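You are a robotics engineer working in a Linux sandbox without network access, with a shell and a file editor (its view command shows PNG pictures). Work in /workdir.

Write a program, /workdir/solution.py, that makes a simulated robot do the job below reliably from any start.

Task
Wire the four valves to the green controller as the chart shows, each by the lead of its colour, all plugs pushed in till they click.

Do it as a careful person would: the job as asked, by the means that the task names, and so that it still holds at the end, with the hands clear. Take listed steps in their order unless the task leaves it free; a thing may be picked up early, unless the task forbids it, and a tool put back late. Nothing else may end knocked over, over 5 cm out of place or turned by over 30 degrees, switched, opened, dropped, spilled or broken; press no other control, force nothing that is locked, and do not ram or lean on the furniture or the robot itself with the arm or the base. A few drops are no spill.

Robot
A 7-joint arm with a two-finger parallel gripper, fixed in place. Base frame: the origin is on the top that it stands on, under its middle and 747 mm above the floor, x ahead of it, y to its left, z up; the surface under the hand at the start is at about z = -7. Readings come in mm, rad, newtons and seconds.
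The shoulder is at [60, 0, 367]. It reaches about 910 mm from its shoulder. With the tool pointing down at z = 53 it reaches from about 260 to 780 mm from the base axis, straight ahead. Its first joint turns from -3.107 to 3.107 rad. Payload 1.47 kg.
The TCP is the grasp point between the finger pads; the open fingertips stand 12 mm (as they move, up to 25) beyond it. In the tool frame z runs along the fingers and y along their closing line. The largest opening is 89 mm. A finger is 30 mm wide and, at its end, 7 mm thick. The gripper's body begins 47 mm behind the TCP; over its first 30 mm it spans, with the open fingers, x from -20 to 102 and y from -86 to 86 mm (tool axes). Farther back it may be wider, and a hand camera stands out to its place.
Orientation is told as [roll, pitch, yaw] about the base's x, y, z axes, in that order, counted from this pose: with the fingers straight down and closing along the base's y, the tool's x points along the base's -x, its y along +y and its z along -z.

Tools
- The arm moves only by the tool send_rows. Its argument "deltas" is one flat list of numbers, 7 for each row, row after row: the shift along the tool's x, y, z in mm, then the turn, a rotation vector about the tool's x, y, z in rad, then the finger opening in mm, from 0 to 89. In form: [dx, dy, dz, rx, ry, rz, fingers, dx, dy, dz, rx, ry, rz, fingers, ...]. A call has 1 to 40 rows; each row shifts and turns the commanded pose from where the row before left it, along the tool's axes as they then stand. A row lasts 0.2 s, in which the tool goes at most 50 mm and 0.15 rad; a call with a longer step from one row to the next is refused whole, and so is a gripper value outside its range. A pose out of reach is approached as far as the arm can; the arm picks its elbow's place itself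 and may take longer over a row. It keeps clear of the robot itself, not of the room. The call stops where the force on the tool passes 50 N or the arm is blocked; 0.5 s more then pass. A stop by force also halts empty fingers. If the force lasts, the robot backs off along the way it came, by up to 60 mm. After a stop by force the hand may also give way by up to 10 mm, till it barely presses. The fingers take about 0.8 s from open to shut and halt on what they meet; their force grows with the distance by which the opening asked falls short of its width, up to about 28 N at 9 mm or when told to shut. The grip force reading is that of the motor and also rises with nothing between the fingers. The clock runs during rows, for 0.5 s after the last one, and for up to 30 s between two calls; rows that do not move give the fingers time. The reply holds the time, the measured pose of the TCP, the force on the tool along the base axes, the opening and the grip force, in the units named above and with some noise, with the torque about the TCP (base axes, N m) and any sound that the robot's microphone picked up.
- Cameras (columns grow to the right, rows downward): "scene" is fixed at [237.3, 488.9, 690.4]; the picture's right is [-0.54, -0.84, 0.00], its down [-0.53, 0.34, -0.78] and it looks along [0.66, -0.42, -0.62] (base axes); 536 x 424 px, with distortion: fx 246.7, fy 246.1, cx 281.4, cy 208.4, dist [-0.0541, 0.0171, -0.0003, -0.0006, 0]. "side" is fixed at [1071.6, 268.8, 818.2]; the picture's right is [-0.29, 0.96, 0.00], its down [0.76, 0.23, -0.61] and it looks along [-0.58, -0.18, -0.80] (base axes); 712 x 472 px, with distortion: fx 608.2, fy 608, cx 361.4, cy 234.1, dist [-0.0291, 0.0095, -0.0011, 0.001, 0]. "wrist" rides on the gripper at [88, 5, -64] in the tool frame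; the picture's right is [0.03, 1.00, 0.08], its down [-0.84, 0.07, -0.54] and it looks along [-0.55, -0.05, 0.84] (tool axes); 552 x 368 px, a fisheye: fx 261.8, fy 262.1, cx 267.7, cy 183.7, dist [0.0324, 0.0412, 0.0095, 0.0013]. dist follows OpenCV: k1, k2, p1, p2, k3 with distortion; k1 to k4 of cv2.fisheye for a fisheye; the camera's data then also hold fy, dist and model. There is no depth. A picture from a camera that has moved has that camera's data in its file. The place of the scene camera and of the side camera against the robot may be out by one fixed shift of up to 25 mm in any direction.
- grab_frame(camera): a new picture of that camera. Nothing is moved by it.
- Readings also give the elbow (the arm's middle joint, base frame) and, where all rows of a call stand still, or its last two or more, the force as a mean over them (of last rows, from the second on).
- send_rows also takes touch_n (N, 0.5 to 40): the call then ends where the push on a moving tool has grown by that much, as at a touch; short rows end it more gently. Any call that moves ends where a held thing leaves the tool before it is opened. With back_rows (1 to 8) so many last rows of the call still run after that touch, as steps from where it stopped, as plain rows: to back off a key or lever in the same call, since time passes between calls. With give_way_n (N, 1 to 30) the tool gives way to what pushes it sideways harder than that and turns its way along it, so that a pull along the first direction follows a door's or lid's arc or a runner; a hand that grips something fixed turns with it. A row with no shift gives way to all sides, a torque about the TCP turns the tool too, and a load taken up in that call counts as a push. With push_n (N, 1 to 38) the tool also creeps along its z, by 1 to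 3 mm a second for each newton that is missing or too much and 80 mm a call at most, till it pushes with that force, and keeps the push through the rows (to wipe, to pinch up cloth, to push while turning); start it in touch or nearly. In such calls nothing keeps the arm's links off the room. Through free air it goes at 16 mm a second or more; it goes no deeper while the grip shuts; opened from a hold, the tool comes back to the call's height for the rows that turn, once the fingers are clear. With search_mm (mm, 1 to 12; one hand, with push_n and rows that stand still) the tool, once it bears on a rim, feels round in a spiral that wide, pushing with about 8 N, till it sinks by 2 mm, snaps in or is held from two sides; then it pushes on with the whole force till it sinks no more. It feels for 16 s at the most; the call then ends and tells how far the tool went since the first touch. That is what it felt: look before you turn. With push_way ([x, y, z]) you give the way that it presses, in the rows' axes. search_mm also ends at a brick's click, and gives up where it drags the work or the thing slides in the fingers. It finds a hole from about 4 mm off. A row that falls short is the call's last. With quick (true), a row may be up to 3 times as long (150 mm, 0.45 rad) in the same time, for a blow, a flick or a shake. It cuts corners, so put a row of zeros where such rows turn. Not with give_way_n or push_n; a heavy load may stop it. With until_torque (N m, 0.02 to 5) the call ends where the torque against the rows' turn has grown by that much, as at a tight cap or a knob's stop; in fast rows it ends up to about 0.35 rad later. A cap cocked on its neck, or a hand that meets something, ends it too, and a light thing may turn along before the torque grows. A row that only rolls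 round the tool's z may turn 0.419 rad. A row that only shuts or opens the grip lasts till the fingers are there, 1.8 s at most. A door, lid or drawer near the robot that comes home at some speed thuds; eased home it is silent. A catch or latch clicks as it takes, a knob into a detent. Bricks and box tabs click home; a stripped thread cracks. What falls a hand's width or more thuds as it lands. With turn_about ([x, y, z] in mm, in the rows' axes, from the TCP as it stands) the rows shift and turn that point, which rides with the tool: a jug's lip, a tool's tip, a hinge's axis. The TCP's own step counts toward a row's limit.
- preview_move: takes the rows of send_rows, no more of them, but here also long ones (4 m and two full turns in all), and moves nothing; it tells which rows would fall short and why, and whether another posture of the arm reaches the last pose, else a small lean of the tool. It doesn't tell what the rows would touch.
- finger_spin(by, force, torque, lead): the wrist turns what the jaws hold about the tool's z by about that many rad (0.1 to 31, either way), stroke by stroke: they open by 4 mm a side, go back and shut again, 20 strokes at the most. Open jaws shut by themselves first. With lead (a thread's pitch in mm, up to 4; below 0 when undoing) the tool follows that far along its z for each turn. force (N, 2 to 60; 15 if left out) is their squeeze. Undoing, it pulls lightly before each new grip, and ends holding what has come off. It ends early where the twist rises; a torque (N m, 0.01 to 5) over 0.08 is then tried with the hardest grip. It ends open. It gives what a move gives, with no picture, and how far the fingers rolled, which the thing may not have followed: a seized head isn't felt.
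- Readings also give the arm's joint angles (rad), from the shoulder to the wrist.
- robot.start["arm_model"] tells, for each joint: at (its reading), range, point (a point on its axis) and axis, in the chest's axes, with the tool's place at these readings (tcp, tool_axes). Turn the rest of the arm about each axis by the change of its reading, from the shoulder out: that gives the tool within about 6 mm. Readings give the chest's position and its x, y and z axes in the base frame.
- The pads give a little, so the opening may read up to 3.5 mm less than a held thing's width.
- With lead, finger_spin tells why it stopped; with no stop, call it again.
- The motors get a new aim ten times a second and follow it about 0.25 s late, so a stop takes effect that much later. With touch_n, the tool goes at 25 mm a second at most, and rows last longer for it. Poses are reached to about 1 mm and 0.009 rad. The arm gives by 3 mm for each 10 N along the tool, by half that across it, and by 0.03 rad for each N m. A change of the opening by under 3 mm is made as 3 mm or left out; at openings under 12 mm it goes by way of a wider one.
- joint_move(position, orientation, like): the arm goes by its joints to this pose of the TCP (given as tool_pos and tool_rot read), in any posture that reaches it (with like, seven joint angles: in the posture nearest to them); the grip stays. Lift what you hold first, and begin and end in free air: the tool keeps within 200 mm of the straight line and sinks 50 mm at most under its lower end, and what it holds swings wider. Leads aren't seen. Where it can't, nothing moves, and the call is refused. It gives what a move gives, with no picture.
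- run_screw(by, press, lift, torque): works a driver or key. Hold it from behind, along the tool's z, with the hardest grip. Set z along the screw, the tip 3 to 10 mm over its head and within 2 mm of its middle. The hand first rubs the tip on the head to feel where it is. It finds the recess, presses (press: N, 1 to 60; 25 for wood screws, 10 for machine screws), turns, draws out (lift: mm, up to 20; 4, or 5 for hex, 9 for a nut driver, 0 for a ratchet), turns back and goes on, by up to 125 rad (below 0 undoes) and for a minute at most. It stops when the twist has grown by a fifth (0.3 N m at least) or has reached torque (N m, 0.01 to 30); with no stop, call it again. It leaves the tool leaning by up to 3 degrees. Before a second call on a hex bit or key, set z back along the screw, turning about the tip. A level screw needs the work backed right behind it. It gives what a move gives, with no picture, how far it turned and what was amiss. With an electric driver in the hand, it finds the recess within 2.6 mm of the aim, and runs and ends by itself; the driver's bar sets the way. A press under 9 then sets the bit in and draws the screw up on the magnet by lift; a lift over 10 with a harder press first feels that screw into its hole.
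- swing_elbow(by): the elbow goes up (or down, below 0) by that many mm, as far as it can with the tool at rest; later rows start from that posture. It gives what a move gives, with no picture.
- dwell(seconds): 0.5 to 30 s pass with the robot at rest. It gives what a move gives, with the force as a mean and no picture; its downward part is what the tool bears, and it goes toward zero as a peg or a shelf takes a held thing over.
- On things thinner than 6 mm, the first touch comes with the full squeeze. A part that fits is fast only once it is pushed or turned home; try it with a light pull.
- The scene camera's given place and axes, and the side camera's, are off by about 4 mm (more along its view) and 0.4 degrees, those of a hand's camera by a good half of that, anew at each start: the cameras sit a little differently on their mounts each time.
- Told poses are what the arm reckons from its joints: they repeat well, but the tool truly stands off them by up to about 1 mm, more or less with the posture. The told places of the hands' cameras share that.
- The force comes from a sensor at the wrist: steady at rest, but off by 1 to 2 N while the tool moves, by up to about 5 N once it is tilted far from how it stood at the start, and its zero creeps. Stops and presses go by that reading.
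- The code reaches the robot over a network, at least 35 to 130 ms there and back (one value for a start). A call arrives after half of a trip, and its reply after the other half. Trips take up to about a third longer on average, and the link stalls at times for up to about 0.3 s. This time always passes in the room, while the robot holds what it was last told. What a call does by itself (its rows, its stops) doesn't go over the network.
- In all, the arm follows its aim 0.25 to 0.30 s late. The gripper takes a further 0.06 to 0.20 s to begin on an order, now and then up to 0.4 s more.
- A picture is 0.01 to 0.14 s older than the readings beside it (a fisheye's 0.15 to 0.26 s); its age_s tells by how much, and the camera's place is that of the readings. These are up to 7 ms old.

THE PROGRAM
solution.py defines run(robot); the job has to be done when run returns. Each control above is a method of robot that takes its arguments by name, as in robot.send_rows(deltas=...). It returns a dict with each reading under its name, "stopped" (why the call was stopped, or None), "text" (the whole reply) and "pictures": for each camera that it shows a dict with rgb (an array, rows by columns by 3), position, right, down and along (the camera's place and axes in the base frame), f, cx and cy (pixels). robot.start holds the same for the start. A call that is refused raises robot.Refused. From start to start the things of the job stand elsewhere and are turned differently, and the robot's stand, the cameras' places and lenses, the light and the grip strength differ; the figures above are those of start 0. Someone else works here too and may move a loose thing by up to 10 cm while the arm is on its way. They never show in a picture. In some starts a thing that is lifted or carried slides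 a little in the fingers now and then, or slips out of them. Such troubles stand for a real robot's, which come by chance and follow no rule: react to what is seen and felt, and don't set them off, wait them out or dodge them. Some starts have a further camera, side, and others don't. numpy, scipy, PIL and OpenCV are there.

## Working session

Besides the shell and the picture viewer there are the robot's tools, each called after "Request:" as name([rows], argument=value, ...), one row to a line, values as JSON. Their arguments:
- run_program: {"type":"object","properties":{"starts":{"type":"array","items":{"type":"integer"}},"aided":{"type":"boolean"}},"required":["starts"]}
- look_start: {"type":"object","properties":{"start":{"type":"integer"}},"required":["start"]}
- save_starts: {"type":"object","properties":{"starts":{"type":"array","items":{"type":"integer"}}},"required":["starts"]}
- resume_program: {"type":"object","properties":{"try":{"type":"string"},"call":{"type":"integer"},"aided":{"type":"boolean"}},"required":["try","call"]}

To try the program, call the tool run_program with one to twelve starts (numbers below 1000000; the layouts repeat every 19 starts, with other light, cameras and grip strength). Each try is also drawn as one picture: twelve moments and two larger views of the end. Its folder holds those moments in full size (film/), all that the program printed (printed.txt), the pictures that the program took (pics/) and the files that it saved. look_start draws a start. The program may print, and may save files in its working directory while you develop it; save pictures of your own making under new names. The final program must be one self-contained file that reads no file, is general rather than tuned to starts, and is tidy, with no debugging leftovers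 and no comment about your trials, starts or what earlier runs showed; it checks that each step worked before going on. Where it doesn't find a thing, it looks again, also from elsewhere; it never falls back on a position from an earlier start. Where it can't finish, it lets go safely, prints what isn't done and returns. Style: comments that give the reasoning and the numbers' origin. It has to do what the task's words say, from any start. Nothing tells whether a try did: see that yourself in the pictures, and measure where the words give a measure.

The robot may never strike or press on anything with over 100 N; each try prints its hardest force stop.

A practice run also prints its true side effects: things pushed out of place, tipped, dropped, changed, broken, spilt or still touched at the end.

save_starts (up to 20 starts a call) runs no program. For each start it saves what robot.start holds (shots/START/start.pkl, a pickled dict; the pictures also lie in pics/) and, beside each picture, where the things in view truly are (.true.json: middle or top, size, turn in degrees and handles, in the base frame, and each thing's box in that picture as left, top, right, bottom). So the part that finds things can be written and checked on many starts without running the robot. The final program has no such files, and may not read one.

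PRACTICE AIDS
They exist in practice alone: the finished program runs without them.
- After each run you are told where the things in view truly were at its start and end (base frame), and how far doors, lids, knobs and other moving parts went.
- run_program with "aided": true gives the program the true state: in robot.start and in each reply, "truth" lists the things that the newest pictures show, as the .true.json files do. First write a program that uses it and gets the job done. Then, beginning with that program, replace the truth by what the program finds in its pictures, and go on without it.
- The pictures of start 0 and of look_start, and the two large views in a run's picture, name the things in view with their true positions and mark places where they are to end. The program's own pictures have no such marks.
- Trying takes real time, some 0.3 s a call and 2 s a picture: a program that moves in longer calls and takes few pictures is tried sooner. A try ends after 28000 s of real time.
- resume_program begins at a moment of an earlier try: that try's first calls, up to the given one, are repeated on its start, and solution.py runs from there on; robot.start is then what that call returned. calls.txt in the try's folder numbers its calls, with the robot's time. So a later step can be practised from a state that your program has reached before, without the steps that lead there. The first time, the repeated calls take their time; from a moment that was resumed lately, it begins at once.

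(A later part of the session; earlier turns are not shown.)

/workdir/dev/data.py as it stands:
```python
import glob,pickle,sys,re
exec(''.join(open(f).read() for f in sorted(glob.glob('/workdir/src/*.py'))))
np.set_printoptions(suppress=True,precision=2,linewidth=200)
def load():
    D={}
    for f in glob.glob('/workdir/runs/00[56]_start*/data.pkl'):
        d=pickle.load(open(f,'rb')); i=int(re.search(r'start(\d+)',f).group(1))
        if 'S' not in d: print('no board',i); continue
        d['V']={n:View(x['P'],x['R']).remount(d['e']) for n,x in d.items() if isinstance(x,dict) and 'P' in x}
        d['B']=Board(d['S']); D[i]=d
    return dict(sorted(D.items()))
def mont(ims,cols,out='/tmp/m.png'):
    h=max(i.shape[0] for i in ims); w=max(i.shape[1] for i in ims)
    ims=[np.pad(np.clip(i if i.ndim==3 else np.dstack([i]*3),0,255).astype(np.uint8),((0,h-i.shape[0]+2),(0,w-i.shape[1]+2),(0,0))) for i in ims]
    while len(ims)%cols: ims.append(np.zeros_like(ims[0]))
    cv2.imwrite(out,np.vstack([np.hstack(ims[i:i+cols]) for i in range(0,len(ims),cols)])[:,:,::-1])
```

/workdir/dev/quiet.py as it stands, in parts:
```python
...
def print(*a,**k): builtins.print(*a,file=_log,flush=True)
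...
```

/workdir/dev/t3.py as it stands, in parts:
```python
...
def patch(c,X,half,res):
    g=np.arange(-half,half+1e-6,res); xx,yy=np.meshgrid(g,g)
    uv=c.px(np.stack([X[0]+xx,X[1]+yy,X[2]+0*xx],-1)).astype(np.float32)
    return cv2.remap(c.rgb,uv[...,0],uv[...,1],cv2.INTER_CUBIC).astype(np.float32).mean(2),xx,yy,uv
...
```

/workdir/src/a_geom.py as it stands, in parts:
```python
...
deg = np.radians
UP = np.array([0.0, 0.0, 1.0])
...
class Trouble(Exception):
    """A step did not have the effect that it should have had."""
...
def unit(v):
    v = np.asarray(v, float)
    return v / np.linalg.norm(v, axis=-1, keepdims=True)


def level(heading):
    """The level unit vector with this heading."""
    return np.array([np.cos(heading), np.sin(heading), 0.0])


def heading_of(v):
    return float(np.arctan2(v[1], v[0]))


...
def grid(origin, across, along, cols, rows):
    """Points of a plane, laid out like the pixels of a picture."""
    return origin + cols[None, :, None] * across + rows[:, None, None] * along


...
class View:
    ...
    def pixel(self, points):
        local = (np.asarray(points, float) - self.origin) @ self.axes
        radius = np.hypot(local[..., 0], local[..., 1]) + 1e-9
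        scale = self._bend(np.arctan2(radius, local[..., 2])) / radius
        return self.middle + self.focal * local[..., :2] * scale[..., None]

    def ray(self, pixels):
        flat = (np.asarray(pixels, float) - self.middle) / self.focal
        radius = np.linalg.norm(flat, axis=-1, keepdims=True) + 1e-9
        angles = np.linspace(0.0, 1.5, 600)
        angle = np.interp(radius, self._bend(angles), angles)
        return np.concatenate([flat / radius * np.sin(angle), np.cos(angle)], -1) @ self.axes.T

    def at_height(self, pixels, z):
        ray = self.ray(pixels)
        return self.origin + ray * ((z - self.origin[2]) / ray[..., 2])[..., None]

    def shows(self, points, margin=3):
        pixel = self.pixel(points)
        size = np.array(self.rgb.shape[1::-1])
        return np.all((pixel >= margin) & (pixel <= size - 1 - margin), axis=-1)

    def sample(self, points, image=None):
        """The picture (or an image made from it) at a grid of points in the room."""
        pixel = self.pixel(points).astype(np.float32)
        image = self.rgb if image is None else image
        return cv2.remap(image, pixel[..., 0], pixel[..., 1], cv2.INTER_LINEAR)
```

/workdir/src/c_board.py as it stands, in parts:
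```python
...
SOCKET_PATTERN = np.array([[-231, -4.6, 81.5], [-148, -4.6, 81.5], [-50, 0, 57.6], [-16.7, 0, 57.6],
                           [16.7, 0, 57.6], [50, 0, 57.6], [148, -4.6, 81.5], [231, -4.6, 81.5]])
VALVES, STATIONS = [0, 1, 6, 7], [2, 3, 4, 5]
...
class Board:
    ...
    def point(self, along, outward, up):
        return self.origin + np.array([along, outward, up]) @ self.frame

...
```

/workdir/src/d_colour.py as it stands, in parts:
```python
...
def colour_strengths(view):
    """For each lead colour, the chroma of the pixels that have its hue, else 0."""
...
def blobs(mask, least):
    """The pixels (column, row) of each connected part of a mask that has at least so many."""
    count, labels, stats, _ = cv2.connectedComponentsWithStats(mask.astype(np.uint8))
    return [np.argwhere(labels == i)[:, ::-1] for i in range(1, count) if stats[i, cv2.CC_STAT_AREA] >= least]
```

View /tmp/m.png

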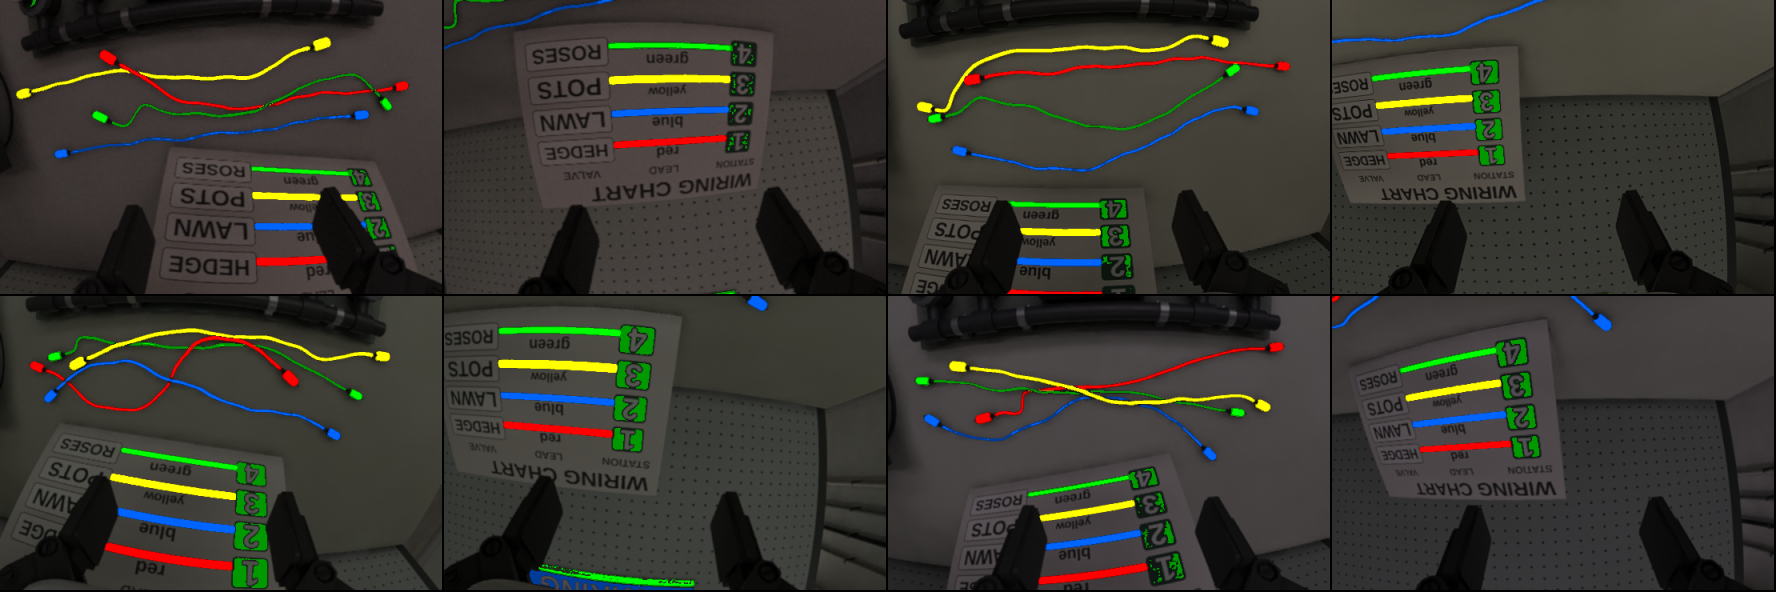

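```bash
cd /workdir
cat > src/e_chart.py <<'E'
# ------------------------------------------------------------------- chart

class Chart:
    """The wiring chart.  Its proportions were measured in wrist pictures, for a width of 400 mm."""

    HALF_WIDTH, FACE, DEPTH, SLOPE = 200.0, 293.0, 186.0, deg(60)
    ROWS = (37.5, 86.3, 135.0, 183.7)   # the coloured bars, up the face from its foot
    BAR = (-119.3, 61.5)                # their ends, to the reader's right of the middle
    NUMBER, NAME = (-166.0, -130.0), (67.0, 184.0)

    def __init__(self, x, y, heading, scale, table):
        self.foot = np.array([x, y, table])
        self.scale = scale
        self.front = level(heading)
        self.right = np.cross(UP, self.front)
        self.rise = UP * np.sin(self.SLOPE) - self.front * np.cos(self.SLOPE)
        self.colours = ()

    def face(self, rights, rises):
        return grid(self.foot, self.right * self.scale, self.rise * self.scale,
                    np.asarray(rights, float), np.asarray(rises, float))

    def distance(self, points):
        """A lower bound of the distance from the wedge that the chart and its prop fill."""
        off = points - self.foot
        return np.max([off @ np.cross(self.right, self.rise),
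                       np.abs(off @ self.right) - self.HALF_WIDTH * self.scale,
                       -off @ self.front - self.DEPTH * self.scale,
                       off[..., 2] - self.FACE * self.rise[2] * self.scale], axis=0)


def find_chart(view, table):
    """The chart, from the ends of its four coloured bars in one picture, or None."""
    candidates = []
    for colour, strength in colour_strengths(view).items():
        bars = []
        for pixels in sorted(blobs(strength > 0.27, 60), key=len)[-4:]:
            middle = pixels.mean(0)
            way = np.linalg.svd(pixels - middle, full_matrices=False)[2][0]
            run = (pixels - middle) @ way
            ends = middle + np.outer([run.min(), run.max()], way)
            rays = view.ray(ends)
            bars.append((rays[:, 2].sum(), colour, ends if np.cross(*rays)[2] < 0 else ends[::-1]))
        candidates.append(bars)

    def misses(values, ends):
        return (view.pixel(Chart(*values, table).face(Chart.BAR, Chart.ROWS)) - ends).ravel()

    guesses = []
    for bars in itertools.product(*candidates):
        _, colours, ends = zip(*sorted(bars, key=lambda bar: bar[0]))   # the lowest first
        left, right = view.at_height(ends[0], table + Chart.ROWS[0] * np.sin(Chart.SLOPE))
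        heading = heading_of(right - left) - np.pi / 2
        foot = left - Chart(0, 0, heading, 1, table).face(Chart.BAR, Chart.ROWS)[0, 0]
        values = [foot[0], foot[1], heading, 1.0]
        guesses.append((np.abs(misses(values, np.array(ends))).mean(), values, colours, np.array(ends)))
    for _, values, colours, ends in sorted(guesses, key=lambda guess: guess[0])[:3]:
        fit = least_squares(misses, values, args=(ends,), x_scale=[100, 100, 1, 1], loss="soft_l1")
        if np.percentile(np.abs(fit.fun), 80) < 3 and 0.8 < fit.x[3] < 1.25:
            chart = Chart(*fit.x, table)
            chart.colours = colours
            return chart
    return None


def lettering(patch):
    """The dark print in a grey patch, cut to its box and brought to a common size, or None."""
    paper = cv2.morphologyEx(patch, cv2.MORPH_CLOSE, np.ones((21, 21)))   # wider than any stroke
    ink = paper - patch
    parts = [part for part in blobs(ink > 0.45 * np.percentile(ink, 97), 40)
             if part.min() > 0 and np.all(part.max(0) < np.array(patch.shape[::-1]) - 1)]
    if not parts:
        return None
    (left, top), (right, bottom) = np.vstack(parts).min(0), np.vstack(parts).max(0)
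    ink = cv2.resize(ink[top:bottom + 1, left:right + 1], (64, 20), interpolation=cv2.INTER_AREA)
    ink = cv2.GaussianBlur(ink, (0, 0), 0.8).ravel()
    return unit(ink - ink.mean())


def pair_up(printed, labelled):
    """For each lettering on the chart, the index of the label (seen in several views) that is most like it."""
    likeness = np.array([[max([a @ b for b in seen if a is not None and b is not None], default=0.0)
                          for seen in labelled] for a in printed])
    rows, labels = linear_sum_assignment(-likeness)
    # The same text correlates at over 0.8, different ones at under 0.6.  Three sure pairs settle the fourth.
    if np.sort(likeness[rows, labels])[1] < 0.7:
        raise Trouble("the chart's print does not match the labels")
    return labels


def read_wiring(chart, chart_view, board, board_views):
    """For each colour, the two sockets (their indices) that its row of the chart names."""
    def on_chart(span, sign):
        return [lettering(sign * chart_view.sample(chart.face(np.arange(*span, 0.5),
                                                              row + np.arange(18, -18, -0.5))).mean(2))
                for row in chart.ROWS]

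    def on_board(index, half_width, outward, height):
        points = grid(board.point(*(SOCKET_PATTERN[index] * [1, 0, 0] + height * UP) * board.scale),
                      -board.along * board.scale, board.outward * board.scale,
                      np.arange(-half_width, half_width, 0.4), np.arange(*outward, 0.4))
        return [lettering(view.sample(points).mean(2)) for view in board_views if view.shows(points).all()]

    # Names lie on the plate in front of the valves, numbers on the controller in front of its sockets.
    valves = pair_up(on_chart(chart.NAME, 1), [on_board(i, 33, (28, 49), 8) for i in VALVES])
    stations = pair_up(on_chart(chart.NUMBER, -1), [on_board(i, 14, (12, 40), 58) for i in STATIONS])
    return {colour: sorted([VALVES[valve], STATIONS[station]])
            for colour, valve, station in zip(chart.colours, valves, stations)}


E
cd dev; python - <<'E'
import data
from data import *
import time
D=load()
def pu(printed,labelled):
    L=np.array([[max([a @ b for b in seen if a is not None and b is not None], default=0.0) for seen in labelled] for a in printed])
    r,c=linear_sum_assignment(-L); m=L[r,c].copy(); L[r,c]=0; print(m,round(L.max(),2),end=' '); return c
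data.pair_up=pu
for i,d in D.items():
    t=[t for t in d['c0']['truth'] if 'chart' in t['name']][0]
    for n in ('c0','c1'):
        c=find_chart(d['V'][n],d['B'].origin[2])
        if c is None: print(i,n,None); continue
        print(i,n,(c.foot-c.front*92*c.scale-t['centre'])[:2].round(0),round(c.scale*400-t['size'][0]),end=' ')
        w=read_wiring(c,d['V'][n],d['B'],[v for k,v in d['V'].items() if k[0]=='b']); print(w=={'green':[2,6],'yellow':[0,3],'blue':[4,7],'red':[1,5]})
E
```

```text
0 c0 [-1.  5.] 1 [0.   0.   0.   0.95] 0.34 [0. 0. 0. 0.] 0.0 False
0 c1 [-2.  4.] 2 [0.   0.   0.   0.12] 0.12 [0. 0. 0. 0.] 0.0 False
1 c0 [-0.  7.] 0 [0.   0.   0.   0.27] 0.07 [0. 0. 0. 0.] 0.0 False
1 c1 [-2.  6.] 1 [0.   0.   0.   0.98] 0.32 [0. 0. 0. 0.] 0.0 False
2 c0 [-3.  2.] 3 [0.   0.   0.   0.95] 0.33 [0. 0. 0. 0.] 0.0 False
2 c1 [-4.  1.] 1 [0.   0.   0.   0.18] 0.14 [0. 0. 0. 0.] 0.0 False
3 c0 [1. 6.] 2 [0.   0.   0.   0.08] 0.0 [0. 0. 0. 0.] 0.0 False
3 c1 [0. 5.] 2 [ 0.    0.    0.   -0.01] 0.0 [0. 0. 0. 0.] 0.0 False
4 c0 [1. 7.] -1 [0.   0.   0.   0.94] 0.35 [0. 0. 0. 0.] 0.0 False
4 c1 [-1.  7.] 1 [0.   0.   0.   0.94] 0.34 [0. 0. 0. 0.] 0.0 False
5 c0 [0. 5.] 2 [0.   0.   0.   0.96] 0.32 [0. 0. 0. 0.] 0.0 False
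5 c1 [-2.  5.] 2 [0.   0.   0.   0.96] 0.33 [0. 0. 0. 0.] 0.0 False
6 c0 [-1.  4.] 1 [0.   0.   0.   0.23] 0.11 [0. 0. 0. 0.] 0.0 False
6 c1 [-2.  4.] 3 [0.   0.   0.18 0.1 ] 0.0 [0. 0. 0. 0.] 0.0 False
7 c0 [1. 6.] 0 [0.   0.11 0.   0.24] 0.11 [0. 0. 0. 0.] 0.0 False
7 c1 [-1.  6.] 2 [0.03 0.   0.05 0.21] 0.09 [0. 0. 0. 0.] 0.0 False
8 c0 [2. 7.] 0 [0.   0.   0.   0.92] 0.3 [0. 0. 0. 0.] 0.0 False
8 c1 [-0.  6.] 2 [0.   0.   0.   0.94] 0.29 [0.   0.   0.59 0.  ] 0.16 False
9 c0 [0. 6.] 2 [0.   0.   0.   0.97] 0.34 [0. 0. 0. 0.] 0.0 False
9 c1 [-1.  5.] 4 [0.   0.   0.   0.95] 0.3 [0. 0. 0. 0.] 0.0 False
10 c0 [-0.  8.] 2 [0.   0.   0.   0.97] 0.35 [0. 0. 0. 0.] 0.0 False
10 c1 [-2.  7.] 2 [0.   0.   0.39 0.97] 0.32 [0. 0. 0. 0.] 0.0 False
11 c0 [0. 6.] 2 [0.   0.   0.   0.21] 0.08 [0. 0. 0. 0.] 0.0 False
11 c1 [-2.  5.] 3 [0.26 0.05 0.01 0.95] 0.37 [0. 0. 0. 0.] 0.0 False
12 c0 [-0.  5.] 1 [0.   0.   0.09 0.93] 0.31 [0. 0. 0. 0.] 0.0 False
12 c1 [-2.  5.] 1 [0.   0.   0.   0.95] 0.34 [0. 0. 0. 0.] 0.0 False
13 c0 [1. 5.] 2 [0.   0.   0.   0.96] 0.34 [0. 0. 0. 0.] 0.0 False
13 c1 [-1.  6.] 2 [0.   0.   0.   0.96] 0.33 [0. 0. 0. 0.] 0.0 False
14 c0 [-1.  5.] 2 [0.   0.   0.   0.96] 0.35 [0. 0. 0. 0.] 0.0 False
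14 c1 [-2.  4.] 5 [0.   0.   0.09 0.95] 0.34 [0. 0. 0. 0.] 0.0 False
16 c0 [1. 7.] 0 [0.   0.   0.   0.91] 0.32 [0. 0. 0. 0.] 0.0 False
16 c1 [-0.  6.] 4 [0.   0.   0.   0.95] 0.33 [0. 0. 0. 0.] 0.0 False
17 c0 [-0.  3.] 2 [0.   0.   0.   0.94] 0.32 [0. 0. 0. 0.] 0.0 False
17 c1 [-1.  4.] 4 [0.   0.   0.   0.96] 0.33 [0. 0. 0. 0.] 0.0 False
18 c0 [-1.  5.] 2 [0.   0.   0.   0.96] 0.32 [0. 0. 0. 0.] 0.0 False
18 c1 [-2.  4.] 3 [0.   0.   0.   0.25] 0.16 [0. 0. 0. 0.] 0.0 False
```

```bash
cd /workdir; ls; ls src dev runs; cat src/a_geom.py src/b_arm.py
```

```text
dev
pics
runs
shots
solution.py
src
start0
dev:
base.py
collect1.py
data.py
mont.py
quiet.py
t1.py
t2.py
t3.py

runs:
002_start0
003_start0
004_start0
005_start1
005_start2
005_start3
005_start4
005_start5
005_start6
006_start0
006_start10
006_start11
006_start12
006_start13
006_start14
006_start16
006_start17
006_start18
006_start7
006_start8
006_start9

src:
a_geom.py
b_arm.py
c_board.py
d_colour.py
e_chart.py
"""Wire four valves to the controller as the chart shows.

The sockets face up and the plugs lie flat, so each plug has to be turned by a
right angle.  The hand takes it leaning far forward over its cord and then
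leans back until the pin points down.  All measuring is done with the wrist
camera, whose mounting error is worked out from views of the eight sockets.

Lengths are in mm, forces in N, angles in rad; places are in the base frame.
"""
import itertools
from dataclasses import dataclass

import cv2
import numpy as np
from scipy import ndimage
from scipy.optimize import least_squares, linear_sum_assignment
from scipy.spatial import cKDTree
from scipy.spatial.transform import Rotation

deg = np.radians
UP = np.array([0.0, 0.0, 1.0])
FINGERS_DOWN = np.diag([-1.0, 1.0, -1.0])   # the tool's axes at roll = pitch = yaw = 0
COLOURS = ("red", "yellow", "green", "blue")


class Trouble(Exception):
    """A step did not have the effect that it should have had."""


# ---------------------------------------------------------------- geometry

def unit(v):
    v = np.asarray(v, float)
    return v / np.linalg.norm(v, axis=-1, keepdims=True)


def level(heading):
    """The level unit vector with this heading."""
    return np.array([np.cos(heading), np.sin(heading), 0.0])


def heading_of(v):
    return float(np.arctan2(v[1], v[0]))


def wrap(angle):
    return (angle + np.pi) % (2 * np.pi) - np.pi


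def rotation(vector):
    return cv2.Rodrigues(np.asarray(vector, float))[0]


def turn_of(matrix):
    return Rotation.from_matrix(matrix).as_rotvec()


def hand_axes(heading, lean):
    """Tool axes with the camera towards `heading` and the fingers leaning that way from straight down."""
    ahead = level(heading)
    z = ahead * np.sin(lean) - UP * np.cos(lean)
    x = ahead * np.cos(lean) + UP * np.sin(lean)
    return np.column_stack([x, np.cross(z, x), z])


def grid(origin, across, along, cols, rows):
    """Points of a plane, laid out like the pixels of a picture."""
    return origin + cols[None, :, None] * across + rows[:, None, None] * along


def meet(origins, rays):
    """The point nearest to all rays, and its largest distance from one."""
    across = [np.eye(3) - np.outer(r, r) for r in rays]
    point = np.linalg.lstsq(sum(across), sum(a @ o for a, o in zip(across, origins)), rcond=None)[0]
    return point, max(np.linalg.norm(a @ (point - o)) for a, o in zip(across, origins))


class View:
    """A wrist picture with the fisheye camera that took it."""

    def __init__(self, picture, tool_axes):
        self.rgb = np.asarray(picture["rgb"], np.float32)
        self.tool_axes = tool_axes
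        self.told_origin = np.array(picture["position"], float)
        self.told_axes = np.column_stack([picture["right"], picture["down"], picture["along"]])
        self.origin, self.axes = self.told_origin, self.told_axes
        self.focal = np.array([picture["f"], picture["fy"]], float)
        self.middle = np.array([picture["cx"], picture["cy"]], float)
        self.dist = np.array(picture["dist"], float)

    def remount(self, error):
        """Correct the told pose by the mounting error: a shift and a turn in the tool frame."""
        self.origin = self.told_origin + self.tool_axes @ error[:3]
        self.axes = rotation(self.tool_axes @ error[3:]) @ self.told_axes
        return self

    def _bend(self, angle):
        return angle * np.polyval([*self.dist[::-1], 1.0], angle * angle)

    def pixel(self, points):
        local = (np.asarray(points, float) - self.origin) @ self.axes
        radius = np.hypot(local[..., 0], local[..., 1]) + 1e-9
        scale = self._bend(np.arctan2(radius, local[..., 2])) / radius
        return self.middle + self.focal * local[..., :2] * scale[..., None]

    def ray(self, pixels):
        flat = (np.asarray(pixels, float) - self.middle) / self.focal
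        radius = np.linalg.norm(flat, axis=-1, keepdims=True) + 1e-9
        angles = np.linspace(0.0, 1.5, 600)
        angle = np.interp(radius, self._bend(angles), angles)
        return np.concatenate([flat / radius * np.sin(angle), np.cos(angle)], -1) @ self.axes.T

    def at_height(self, pixels, z):
        ray = self.ray(pixels)
        return self.origin + ray * ((z - self.origin[2]) / ray[..., 2])[..., None]

    def shows(self, points, margin=3):
        pixel = self.pixel(points)
        size = np.array(self.rgb.shape[1::-1])
        return np.all((pixel >= margin) & (pixel <= size - 1 - margin), axis=-1)

    def sample(self, points, image=None):
        """The picture (or an image made from it) at a grid of points in the room."""
        pixel = self.pixel(points).astype(np.float32)
        image = self.rgb if image is None else image
        return cv2.remap(image, pixel[..., 0], pixel[..., 1], cv2.INTER_LINEAR)


# --------------------------------------------------------------------- arm

ROW_MM, ROW_RAD, ROWS_A_CALL = 45.0, 0.14, 40   # just inside the limits of send_rows
OPEN = 89.0


class Kinematics:
    """The arm's joints, from robot.start["arm_model"]."""

    def __init__(self, start):
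        model = start["arm_model"]
        chest, origin = np.array(start["chest axes"]).T, np.array(start["chest position"])
        self.zero = np.array(model["at"])
        self.low, self.high = np.array(model["range"]).T
        self.points = np.array(model["point"]) @ chest.T + origin
        self.axes = unit(np.array(model["axis"]) @ chest.T)
        self.tcp = chest @ model["tcp"] + origin
        self.tool = chest @ np.array(model["tool_axes"]).T

    def forward(self, joints):
        """The TCP, the tool's axes, and a point and the axis of each joint."""
        turn, shift = np.eye(3), np.zeros(3)
        points, axes = np.empty((7, 3)), np.empty((7, 3))
        for i, (point, axis) in enumerate(zip(self.points, self.axes)):
            points[i], axes[i] = turn @ point + shift, turn @ axis
            turn = turn @ rotation(axis * (joints[i] - self.zero[i]))
            shift = points[i] - turn @ point
        return turn @ self.tcp + shift, turn @ self.tool, points, axes

    def solve(self, place, axes, seed, spare=0.1):
        """Joint angles near `seed` for this pose, `spare` inside their ranges, or None."""
        joints = np.array(seed, float)
        low, high = self.low + spare, self.high - spare
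        lever = 300.0   # about a link's length: weighs mm against rad
        for _ in range(40):
            tcp, tool, points, hinges = self.forward(joints)
            error = np.r_[(place - tcp) / lever, cv2.Rodrigues(axes @ tool.T)[0].ravel()]
            if np.linalg.norm(error) < 2e-3:
                return joints
            jacobian = np.vstack([np.cross(hinges, tcp - points).T / lever, hinges.T])
            for _ in range(2):   # the second pass does without the joints that push at a limit
                step = jacobian.T @ np.linalg.solve(jacobian @ jacobian.T + 1e-3 * np.eye(6), error)
                jacobian[:, ((joints <= low) & (step < 0)) | ((joints >= high) & (step > 0))] = 0
            joints = np.clip(joints + step * min(1.0, 0.4 / (np.abs(step).max() + 1e-9)), low, high)
        return None


class Arm:
    """Moves to poses given in the base frame, and keeps the newest readings."""

    def __init__(self, robot):
        self.robot = robot
        self.model = Kinematics(robot.start)
        self.mount_error = np.zeros(6)
        self._read(robot.start)
        self.aim = (self.place, self.axes)   # the commanded pose, from which rows are counted
        self.opening = OPEN

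    def _read(self, reply):
        self.reply = reply
        self.place = np.array(reply["tool_pos"], float)
        self.axes = Rotation.from_euler("xyz", reply["tool_rot"]).as_matrix() @ FINGERS_DOWN
        self.force = np.array(reply.get("mean force", reply["ft_force"]), float)
        self.width = float(reply["gripper_width"])
        self.joints = np.array(reply["joint angles"], float)
        self.heard = " ".join(line for line in reply["text"].splitlines() if line.startswith("heard"))

    def _rows(self, poses, step):
        rows, (place, axes) = [], self.aim
        for goal, goal_axes in poses:
            turn = turn_of(axes.T @ goal_axes)
            count = int(np.ceil(max(np.linalg.norm(goal - place) / step, np.linalg.norm(turn) / ROW_RAD, 1)))
            for i in range(count):
                shift = (axes @ rotation(turn * i / count)).T @ (goal - place) / count
                rows.append([*shift, *(turn / count), self.opening])
            place, axes = goal, goal_axes
        return rows

    def follow(self, poses, step=ROW_MM, touch=None, rest=1):
        """Go through these poses.  False where a touch or anything else stopped the tool."""
        rows = self._rows(poses, step) + [[0.0] * 6 + [self.opening]] * rest
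        options = {} if touch is None else {"touch_n": float(touch)}
        for first in range(0, len(rows), ROWS_A_CALL):
            deltas = [float(v) for row in rows[first:first + ROWS_A_CALL] for v in row]
            self._read(self.robot.send_rows(deltas=deltas, **options))
            if self.reply["stopped"]:
                self.aim = (self.place, self.axes)
                return False
        self.aim = poses[-1]
        return True

    def move(self, place, axes=None, **how):
        return self.follow([(np.asarray(place, float), self.aim[1] if axes is None else axes)], **how)

    def fingers(self, opening):
        self.opening = float(opening)
        self.follow([self.aim])

    def swing(self, place, axes, like):
        """Go by the joints into the posture nearest to `like`."""
        angles = Rotation.from_matrix(axes @ FINGERS_DOWN).as_euler("xyz")
        try:
            self._read(self.robot.joint_move(position=[float(v) for v in place],
                                             orientation=[float(v) for v in angles],
                                             like=[float(v) for v in like]))
        except self.robot.Refused:
            return False
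        self.aim = (self.place, self.axes)
        return not self.reply["stopped"]

    def look(self):
        picture = self.robot.grab_frame(camera="wrist")["pictures"]["wrist"]
        return View(picture, self.axes).remount(self.mount_error)
```

```bash
cd /workdir; cat src/c_board.py src/d_colour.py src/e_chart.py; cat dev/data.py dev/quiet.py dev/collect1.py
```

```text
# ------------------------------------------------------------------- board

# The sockets as measured in wrist pictures: along the row, towards the labels, above the
# table.  The outer four are on the valves, the inner four on the controller.  This is only
# the pattern that is searched for; each socket is then measured by itself.
SOCKET_PATTERN = np.array([[-231, -4.6, 81.5], [-148, -4.6, 81.5], [-50, 0, 57.6], [-16.7, 0, 57.6],
                           [16.7, 0, 57.6], [50, 0, 57.6], [148, -4.6, 81.5], [231, -4.6, 81.5]])
VALVES, STATIONS = [0, 1, 6, 7], [2, 3, 4, 5]
EAST, NORTH = level(0.0), level(np.pi / 2)


def hole_contrast(grey, mm):
    """How much darker each pixel is than the darkest part of a ring 7 mm around it (holes are 6 mm wide)."""
    radius = round(7 / mm)
    ring = cv2.circle(np.zeros((2 * radius + 1,) * 2, np.uint8), (radius, radius), radius, 1)
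    smooth = cv2.GaussianBlur(grey, (0, 0), 1 / mm)
    return cv2.erode(smooth, ring) - smooth


def find_socket_pattern(view):
    """Rough places of the eight sockets from one picture, or None.  The table is near z = 0."""
    top = SOCKET_PATTERN[0, 2]
    points = grid(top * UP, EAST, NORTH, np.arange(50.0, 950), np.arange(-450.0, 450))
    contrast = hole_contrast(view.sample(points).mean(2), 1.0)
    peaks = (contrast == cv2.dilate(contrast, np.ones((9, 9)))) & (contrast > 8)
    holes = points[peaks][np.argsort(-contrast[peaks])[:250]]
    if len(holes) < 7:
        return None
    tree = cKDTree(view.pixel(holes))
    best, best_miss = None, 14.0   # pixels over all eight, of which one hidden socket takes 5
    for first, last in itertools.permutations(holes, 2):
        scale = np.linalg.norm(last - first) / np.ptp(SOCKET_PATTERN[:, 0])
        if not 0.85 < scale < 1.15:
            continue
        along = unit(last - first)
        frame = np.array([along, np.cross(UP, along), UP])
        sockets = first + scale * (SOCKET_PATTERN - SOCKET_PATTERN[0]) @ frame
        miss = np.minimum(tree.query(view.pixel(sockets))[0], 5.0).sum()
        # The controller's top is pale on the labels' side of the row and dark green on the other.
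        pale, dark = (view.sample(sockets[None, STATIONS] + side * 22 * frame[1]).mean() for side in (0.5, -1))
        if miss < best_miss and pale > dark:
            best, best_miss = sockets, miss
    return best


def find_hole(view, near, reach):
    """The pixel of the middle of a socket's hole within `reach` of a point, or None."""
    steps = np.arange(-reach - 8, reach + 8.1, 0.5)
    points = grid(near, EAST, NORTH, steps, steps)
    if not view.shows(near, 15):
        return None
    grey = view.sample(points).mean(2)
    contrast = hole_contrast(grey, 0.5) * (np.linalg.norm(points - near, axis=2) < reach)
    depth = contrast.max()
    if depth < 12:   # grey levels; the grain stays under this
        return None
    middle = points[np.unravel_index(contrast.argmax(), contrast.shape)]
    for _ in range(3):
        radius = np.linalg.norm(points - middle, axis=2)
        around = np.median(grey[(radius > 5.5) & (radius < 7.5)])
        weight = np.clip(around - grey - 0.3 * depth, 1e-6, 0.4 * depth) * (radius < 5.5)
        middle = np.tensordot(weight, points) / weight.sum()
    return view.pixel(middle)


def fit_sockets(views, rough):
    """The sockets and the camera's mounting error that agree best with all views."""
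    sockets, error = rough, np.zeros(6)
    told_within = np.r_[[2.5] * 3, [0.004] * 3]   # stated accuracy of the hand camera's pose

    def misses(values):
        for view in views:
            view.remount(values[24:])
        seen = [(view.pixel(values[3 * i:3 * i + 3]) - pixel) / 0.5 for view, i, pixel in sightings]
        return np.r_[np.ravel(seen), values[24:] / told_within]

    for reach in (13.0, 6.0, 3.0):   # the first stays under half the distance of two stations
        sightings = [(view, i, find_hole(view.remount(error), socket, reach))
                     for view in views for i, socket in enumerate(sockets)]
        sightings = [s for s in sightings if s[2] is not None]
        if np.bincount([i for _, i, _ in sightings], minlength=8).min() < 2:
            raise Trouble("a socket was not seen from two sides")
        fit = least_squares(misses, np.r_[sockets.ravel(), error], loss="soft_l1", f_scale=2.0,
                            x_scale=np.r_[np.ones(24), told_within])
        sockets, error = fit.x[:24].reshape(8, 3), fit.x[24:]
    if np.median(np.abs(misses(fit.x))) > 1.5:
        raise Trouble("the views of the sockets disagree")
    return sockets, error


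class Board:
    """The valve board.  Its own axes run along the row, towards the labels, and up from the table."""

    def __init__(self, sockets):
        self.sockets = sockets
        self.along = unit((sockets[7] - sockets[0]) * [1, 1, 0])
        self.outward = np.cross(UP, self.along)
        self.frame = np.array([self.along, self.outward, UP])
        self.heading = heading_of(self.outward)
        self.scale = np.linalg.norm(sockets[7] - sockets[0]) / np.ptp(SOCKET_PATTERN[:, 0])
        self.origin = (sockets - self.scale * SOCKET_PATTERN @ self.frame).mean(0)

    def point(self, along, outward, up):
        return self.origin + np.array([along, outward, up]) @ self.frame

    def local(self, points):
        return (points - self.origin) @ self.frame.T


# ----------------------------------------------------------------- colours

# Hue in degrees of each lead once the picture's cast is taken out, and how far it may stray.
HUES = {"red": (0, 22), "yellow": (47, 18), "green": (138, 35), "blue": (222, 25)}


def balanced(rgb):
    """The picture with the table's grey as (1, 1, 1): the table fills most of its brighter half."""
    grey = rgb.mean(2)
    return rgb / np.median(rgb[grey >= np.median(grey)], axis=0).astype(np.float32)


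def colour_strengths(view):
    """For each lead colour, the chroma of the pixels that have its hue, else 0."""
    hue, saturation, value = cv2.split(cv2.cvtColor(cv2.GaussianBlur(balanced(view.rgb), (0, 0), 0.6),
                                                    cv2.COLOR_RGB2HSV))
    chroma = saturation * value
    return {colour: chroma * (np.abs((hue - middle + 180) % 360 - 180) < spread) * (saturation > 0.2)
            for colour, (middle, spread) in HUES.items()}


def blobs(mask, least):
    """The pixels (column, row) of each connected part of a mask that has at least so many."""
    count, labels, stats, _ = cv2.connectedComponentsWithStats(mask.astype(np.uint8))
    return [np.argwhere(labels == i)[:, ::-1] for i in range(1, count) if stats[i, cv2.CC_STAT_AREA] >= least]


# ------------------------------------------------------------------- chart

class Chart:
    """The wiring chart.  Its proportions were measured in wrist pictures, for a width of 400 mm."""

    HALF_WIDTH, FACE, DEPTH, SLOPE = 200.0, 293.0, 186.0, deg(60)
    ROWS = (37.5, 86.3, 135.0, 183.7)   # the coloured bars, up the face from its foot
    BAR = (-119.3, 61.5)                # their ends, to the reader's right of the middle
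    NUMBER, NAME = (-166.0, -130.0), (67.0, 184.0)

    def __init__(self, x, y, heading, scale, table):
        self.foot = np.array([x, y, table])
        self.scale = scale
        self.front = level(heading)
        self.right = np.cross(UP, self.front)
        self.rise = UP * np.sin(self.SLOPE) - self.front * np.cos(self.SLOPE)
        self.colours = ()

    def face(self, rights, rises):
        return grid(self.foot, self.right * self.scale, self.rise * self.scale,
                    np.asarray(rights, float), np.asarray(rises, float))

    def distance(self, points):
        """A lower bound of the distance from the wedge that the chart and its prop fill."""
        off = points - self.foot
        return np.max([off @ np.cross(self.right, self.rise),
                       np.abs(off @ self.right) - self.HALF_WIDTH * self.scale,
                       -off @ self.front - self.DEPTH * self.scale,
                       off[..., 2] - self.FACE * self.rise[2] * self.scale], axis=0)


def find_chart(view, table):
    """The chart, from the ends of its four coloured bars in one picture, or None."""
    candidates = []
    for colour, strength in colour_strengths(view).items():
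        bars = []
        for pixels in sorted(blobs(strength > 0.27, 60), key=len)[-4:]:
            middle = pixels.mean(0)
            way = np.linalg.svd(pixels - middle, full_matrices=False)[2][0]
            run = (pixels - middle) @ way
            ends = middle + np.outer([run.min(), run.max()], way)
            rays = view.ray(ends)
            bars.append((rays[:, 2].sum(), colour, ends if np.cross(*rays)[2] < 0 else ends[::-1]))
        candidates.append(bars)

    def misses(values, ends):
        return (view.pixel(Chart(*values, table).face(Chart.BAR, Chart.ROWS)) - ends).ravel()

    guesses = []
    for bars in itertools.product(*candidates):
        _, colours, ends = zip(*sorted(bars, key=lambda bar: bar[0]))   # the lowest first
        left, right = view.at_height(ends[0], table + Chart.ROWS[0] * np.sin(Chart.SLOPE))
        heading = heading_of(right - left) - np.pi / 2
        foot = left - Chart(0, 0, heading, 1, table).face(Chart.BAR, Chart.ROWS)[0, 0]
        values = [foot[0], foot[1], heading, 1.0]
        guesses.append((np.abs(misses(values, np.array(ends))).mean(), values, colours, np.array(ends)))
    for _, values, colours, ends in sorted(guesses, key=lambda guess: guess[0])[:3]:
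        fit = least_squares(misses, values, args=(ends,), x_scale=[100, 100, 1, 1], loss="soft_l1")
        if np.percentile(np.abs(fit.fun), 80) < 3 and 0.8 < fit.x[3] < 1.25:
            chart = Chart(*fit.x, table)
            chart.colours = colours
            return chart
    return None


def lettering(patch):
    """The dark print in a grey patch, cut to its box and brought to a common size, or None."""
    paper = cv2.morphologyEx(patch, cv2.MORPH_CLOSE, np.ones((21, 21)))   # wider than any stroke
    ink = paper - patch
    parts = [part for part in blobs(ink > 0.45 * np.percentile(ink, 97), 40)
             if part.min() > 0 and np.all(part.max(0) < np.array(patch.shape[::-1]) - 1)]
    if not parts:
        return None
    (left, top), (right, bottom) = np.vstack(parts).min(0), np.vstack(parts).max(0)
    ink = cv2.resize(ink[top:bottom + 1, left:right + 1], (64, 20), interpolation=cv2.INTER_AREA)
    ink = cv2.GaussianBlur(ink, (0, 0), 0.8).ravel()
    return unit(ink - ink.mean())


def pair_up(printed, labelled):
    """For each lettering on the chart, the index of the label (seen in several views) that is most like it."""
    likeness = np.array([[max([a @ b for b in seen if a is not None and b is not None], default=0.0)
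                          for seen in labelled] for a in printed])
    rows, labels = linear_sum_assignment(-likeness)
    # The same text correlates at over 0.8, different ones at under 0.6.  Three sure pairs settle the fourth.
    if np.sort(likeness[rows, labels])[1] < 0.7:
        raise Trouble("the chart's print does not match the labels")
    return labels


def read_wiring(chart, chart_view, board, board_views):
    """For each colour, the two sockets (their indices) that its row of the chart names."""
    def on_chart(span, sign):
        return [lettering(sign * chart_view.sample(chart.face(np.arange(*span, 0.5),
                                                              row + np.arange(18, -18, -0.5))).mean(2))
                for row in chart.ROWS]

    def on_board(index, half_width, outward, height):
        points = grid(board.point(*(SOCKET_PATTERN[index] * [1, 0, 0] + height * UP) * board.scale),
                      -board.along * board.scale, board.outward * board.scale,
                      np.arange(-half_width, half_width, 0.4), np.arange(*outward, 0.4))
        return [lettering(view.sample(points).mean(2)) for view in board_views if view.shows(points).all()]

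    # Names lie on the plate in front of the valves, numbers on the controller in front of its sockets.
    valves = pair_up(on_chart(chart.NAME, 1), [on_board(i, 33, (28, 49), 8) for i in VALVES])
    stations = pair_up(on_chart(chart.NUMBER, -1), [on_board(i, 14, (12, 40), 58) for i in STATIONS])
    return {colour: sorted([VALVES[valve], STATIONS[station]])
            for colour, valve, station in zip(chart.colours, valves, stations)}


import glob,pickle,sys,re
exec(''.join(open(f).read() for f in sorted(glob.glob('/workdir/src/*.py'))))
np.set_printoptions(suppress=True,precision=2,linewidth=200)
def load():
    D={}
    for f in glob.glob('/workdir/runs/00[56]_start*/data.pkl'):
        d=pickle.load(open(f,'rb')); i=int(re.search(r'start(\d+)',f).group(1))
        if 'S' not in d: print('no board',i); continue
        d['V']={n:View(x['P'],x['R']).remount(d['e']) for n,x in d.items() if isinstance(x,dict) and 'P' in x}
        d['B']=Board(d['S']); D[i]=d
    return dict(sorted(D.items()))
def mont(ims,cols,out='/tmp/m.png'):
    h=max(i.shape[0] for i in ims); w=max(i.shape[1] for i in ims)
    ims=[np.pad(np.clip(i if i.ndim==3 else np.dstack([i]*3),0,255).astype(np.uint8),((0,h-i.shape[0]+2),(0,w-i.shape[1]+2),(0,0))) for i in ims]
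    while len(ims)%cols: ims.append(np.zeros_like(ims[0]))
    cv2.imwrite(out,np.vstack([np.hstack(ims[i:i+cols]) for i in range(0,len(ims),cols)])[:,:,::-1])
import builtins, pickle
_log=open('log.txt','w') if __import__('os').getcwd()!='/workdir' else __import__('sys').stdout
def print(*a,**k): builtins.print(*a,file=_log,flush=True)
np.set_printoptions(suppress=True,precision=2,linewidth=200)
import pickle
def run(robot):
    arm=Arm(robot); out={}
    def pic(n):
        o=robot.grab_frame(camera='wrist'); P=o['pictures']['wrist']; out[n]=dict(P=P,R=arm.axes,p=arm.place,truth=o.get('truth'),q=arm.joints)
        print(n,np.round(arm.place-arm.aim[0],1),arm.joints,arm.reply['stopped'])
        return View(P,arm.axes)
    try:
        arm.move([*arm.place[:2],400.])
        print(arm.swing([480,120,380],hand_axes(deg(90),deg(8)),[0.3,0,0,2,0,1.2,-1.3]),arm.reply['text'][-200:])
        arm.move(arm.aim[0])
        v=pic('first'); rough=find_socket_pattern(v); print(rough)
        if rough is None: return
        B=Board(rough); views=[]
        for i,(u,w,h,az,th) in enumerate([(190,-55,140,0,15),(0,-55,140,0,15),(-160,-40,140,0,12),(-150,0,160,20,-25),(120,0,160,20,-25),(160,-20,160,70,20),(-110,0,160,-70,15)]):
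            arm.move(B.point(u,w,h),hand_axes(B.heading+deg(az),deg(th)),rest=2); views.append(pic(f'b{i}'))
        S,e=fit_sockets(views,rough); B=Board(S); print(B.local(S).round(1),e.round(4),B.origin,B.scale,np.degrees(B.heading))
        out['S']=S; out['e']=e
        for i,u in enumerate((-180,20,220)):
            arm.move(B.point(u,-230,270),hand_axes(B.heading,deg(10)),rest=2); pic(f's{i}')
        for i,u in enumerate((130,-70)):
            arm.move(B.point(u,-170,250),hand_axes(B.heading,deg(-50)),rest=2); pic(f'c{i}')
    finally:
        pickle.dump(out,open('data.pkl','wb'))
```

```bash
cd /workdir/dev; cat > /tmp/t.py <<'E'
from data import *
D=load()
ims=[]
for i in (0,3,9):
    d=D[i];B=d['B'];v=d['V']['c0'];ch=find_chart(v,B.origin[2])
    ims.append(v.sample(ch.face(np.arange(-200,200,0.7),np.arange(230,0,-0.7))))
    pts=grid(B.point(0,0,8*B.scale),-B.along*B.scale,B.outward*B.scale,np.arange(-280,0,0.5),np.arange(0,70,0.5))
    a=d['V']['b4'].sample(pts)
    pts=grid(B.point(0,0,58*B.scale),-B.along*B.scale,B.outward*B.scale,np.arange(-140,140,0.5),np.arange(0,70,0.5))
    b=d['V']['b1'].sample(pts)
    ims.append(np.vstack([a,b]))
mont(ims,2)
E
PYTHONPATH=. python3 /tmp/t.py
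```

```text
Traceback (most recent call last):
  File "/tmp/t.py", line 1, in <module>
    from data import *
  File "/workdir/dev/data.py", line 2, in <module>
    exec(''.join(open(f).read() for f in sorted(glob.glob('/workdir/src/*.py'))))
    ~~~~^^^^^^^^^^^^^^^^^^^^^^^^^^^^^^^^^^^^^^^^^^^^^^^^^^^^^^^^^^^^^^^^^^^^^^^^^
  File "<string>", line 13, in <module>
ModuleNotFoundError: No module named 'cv2'
```

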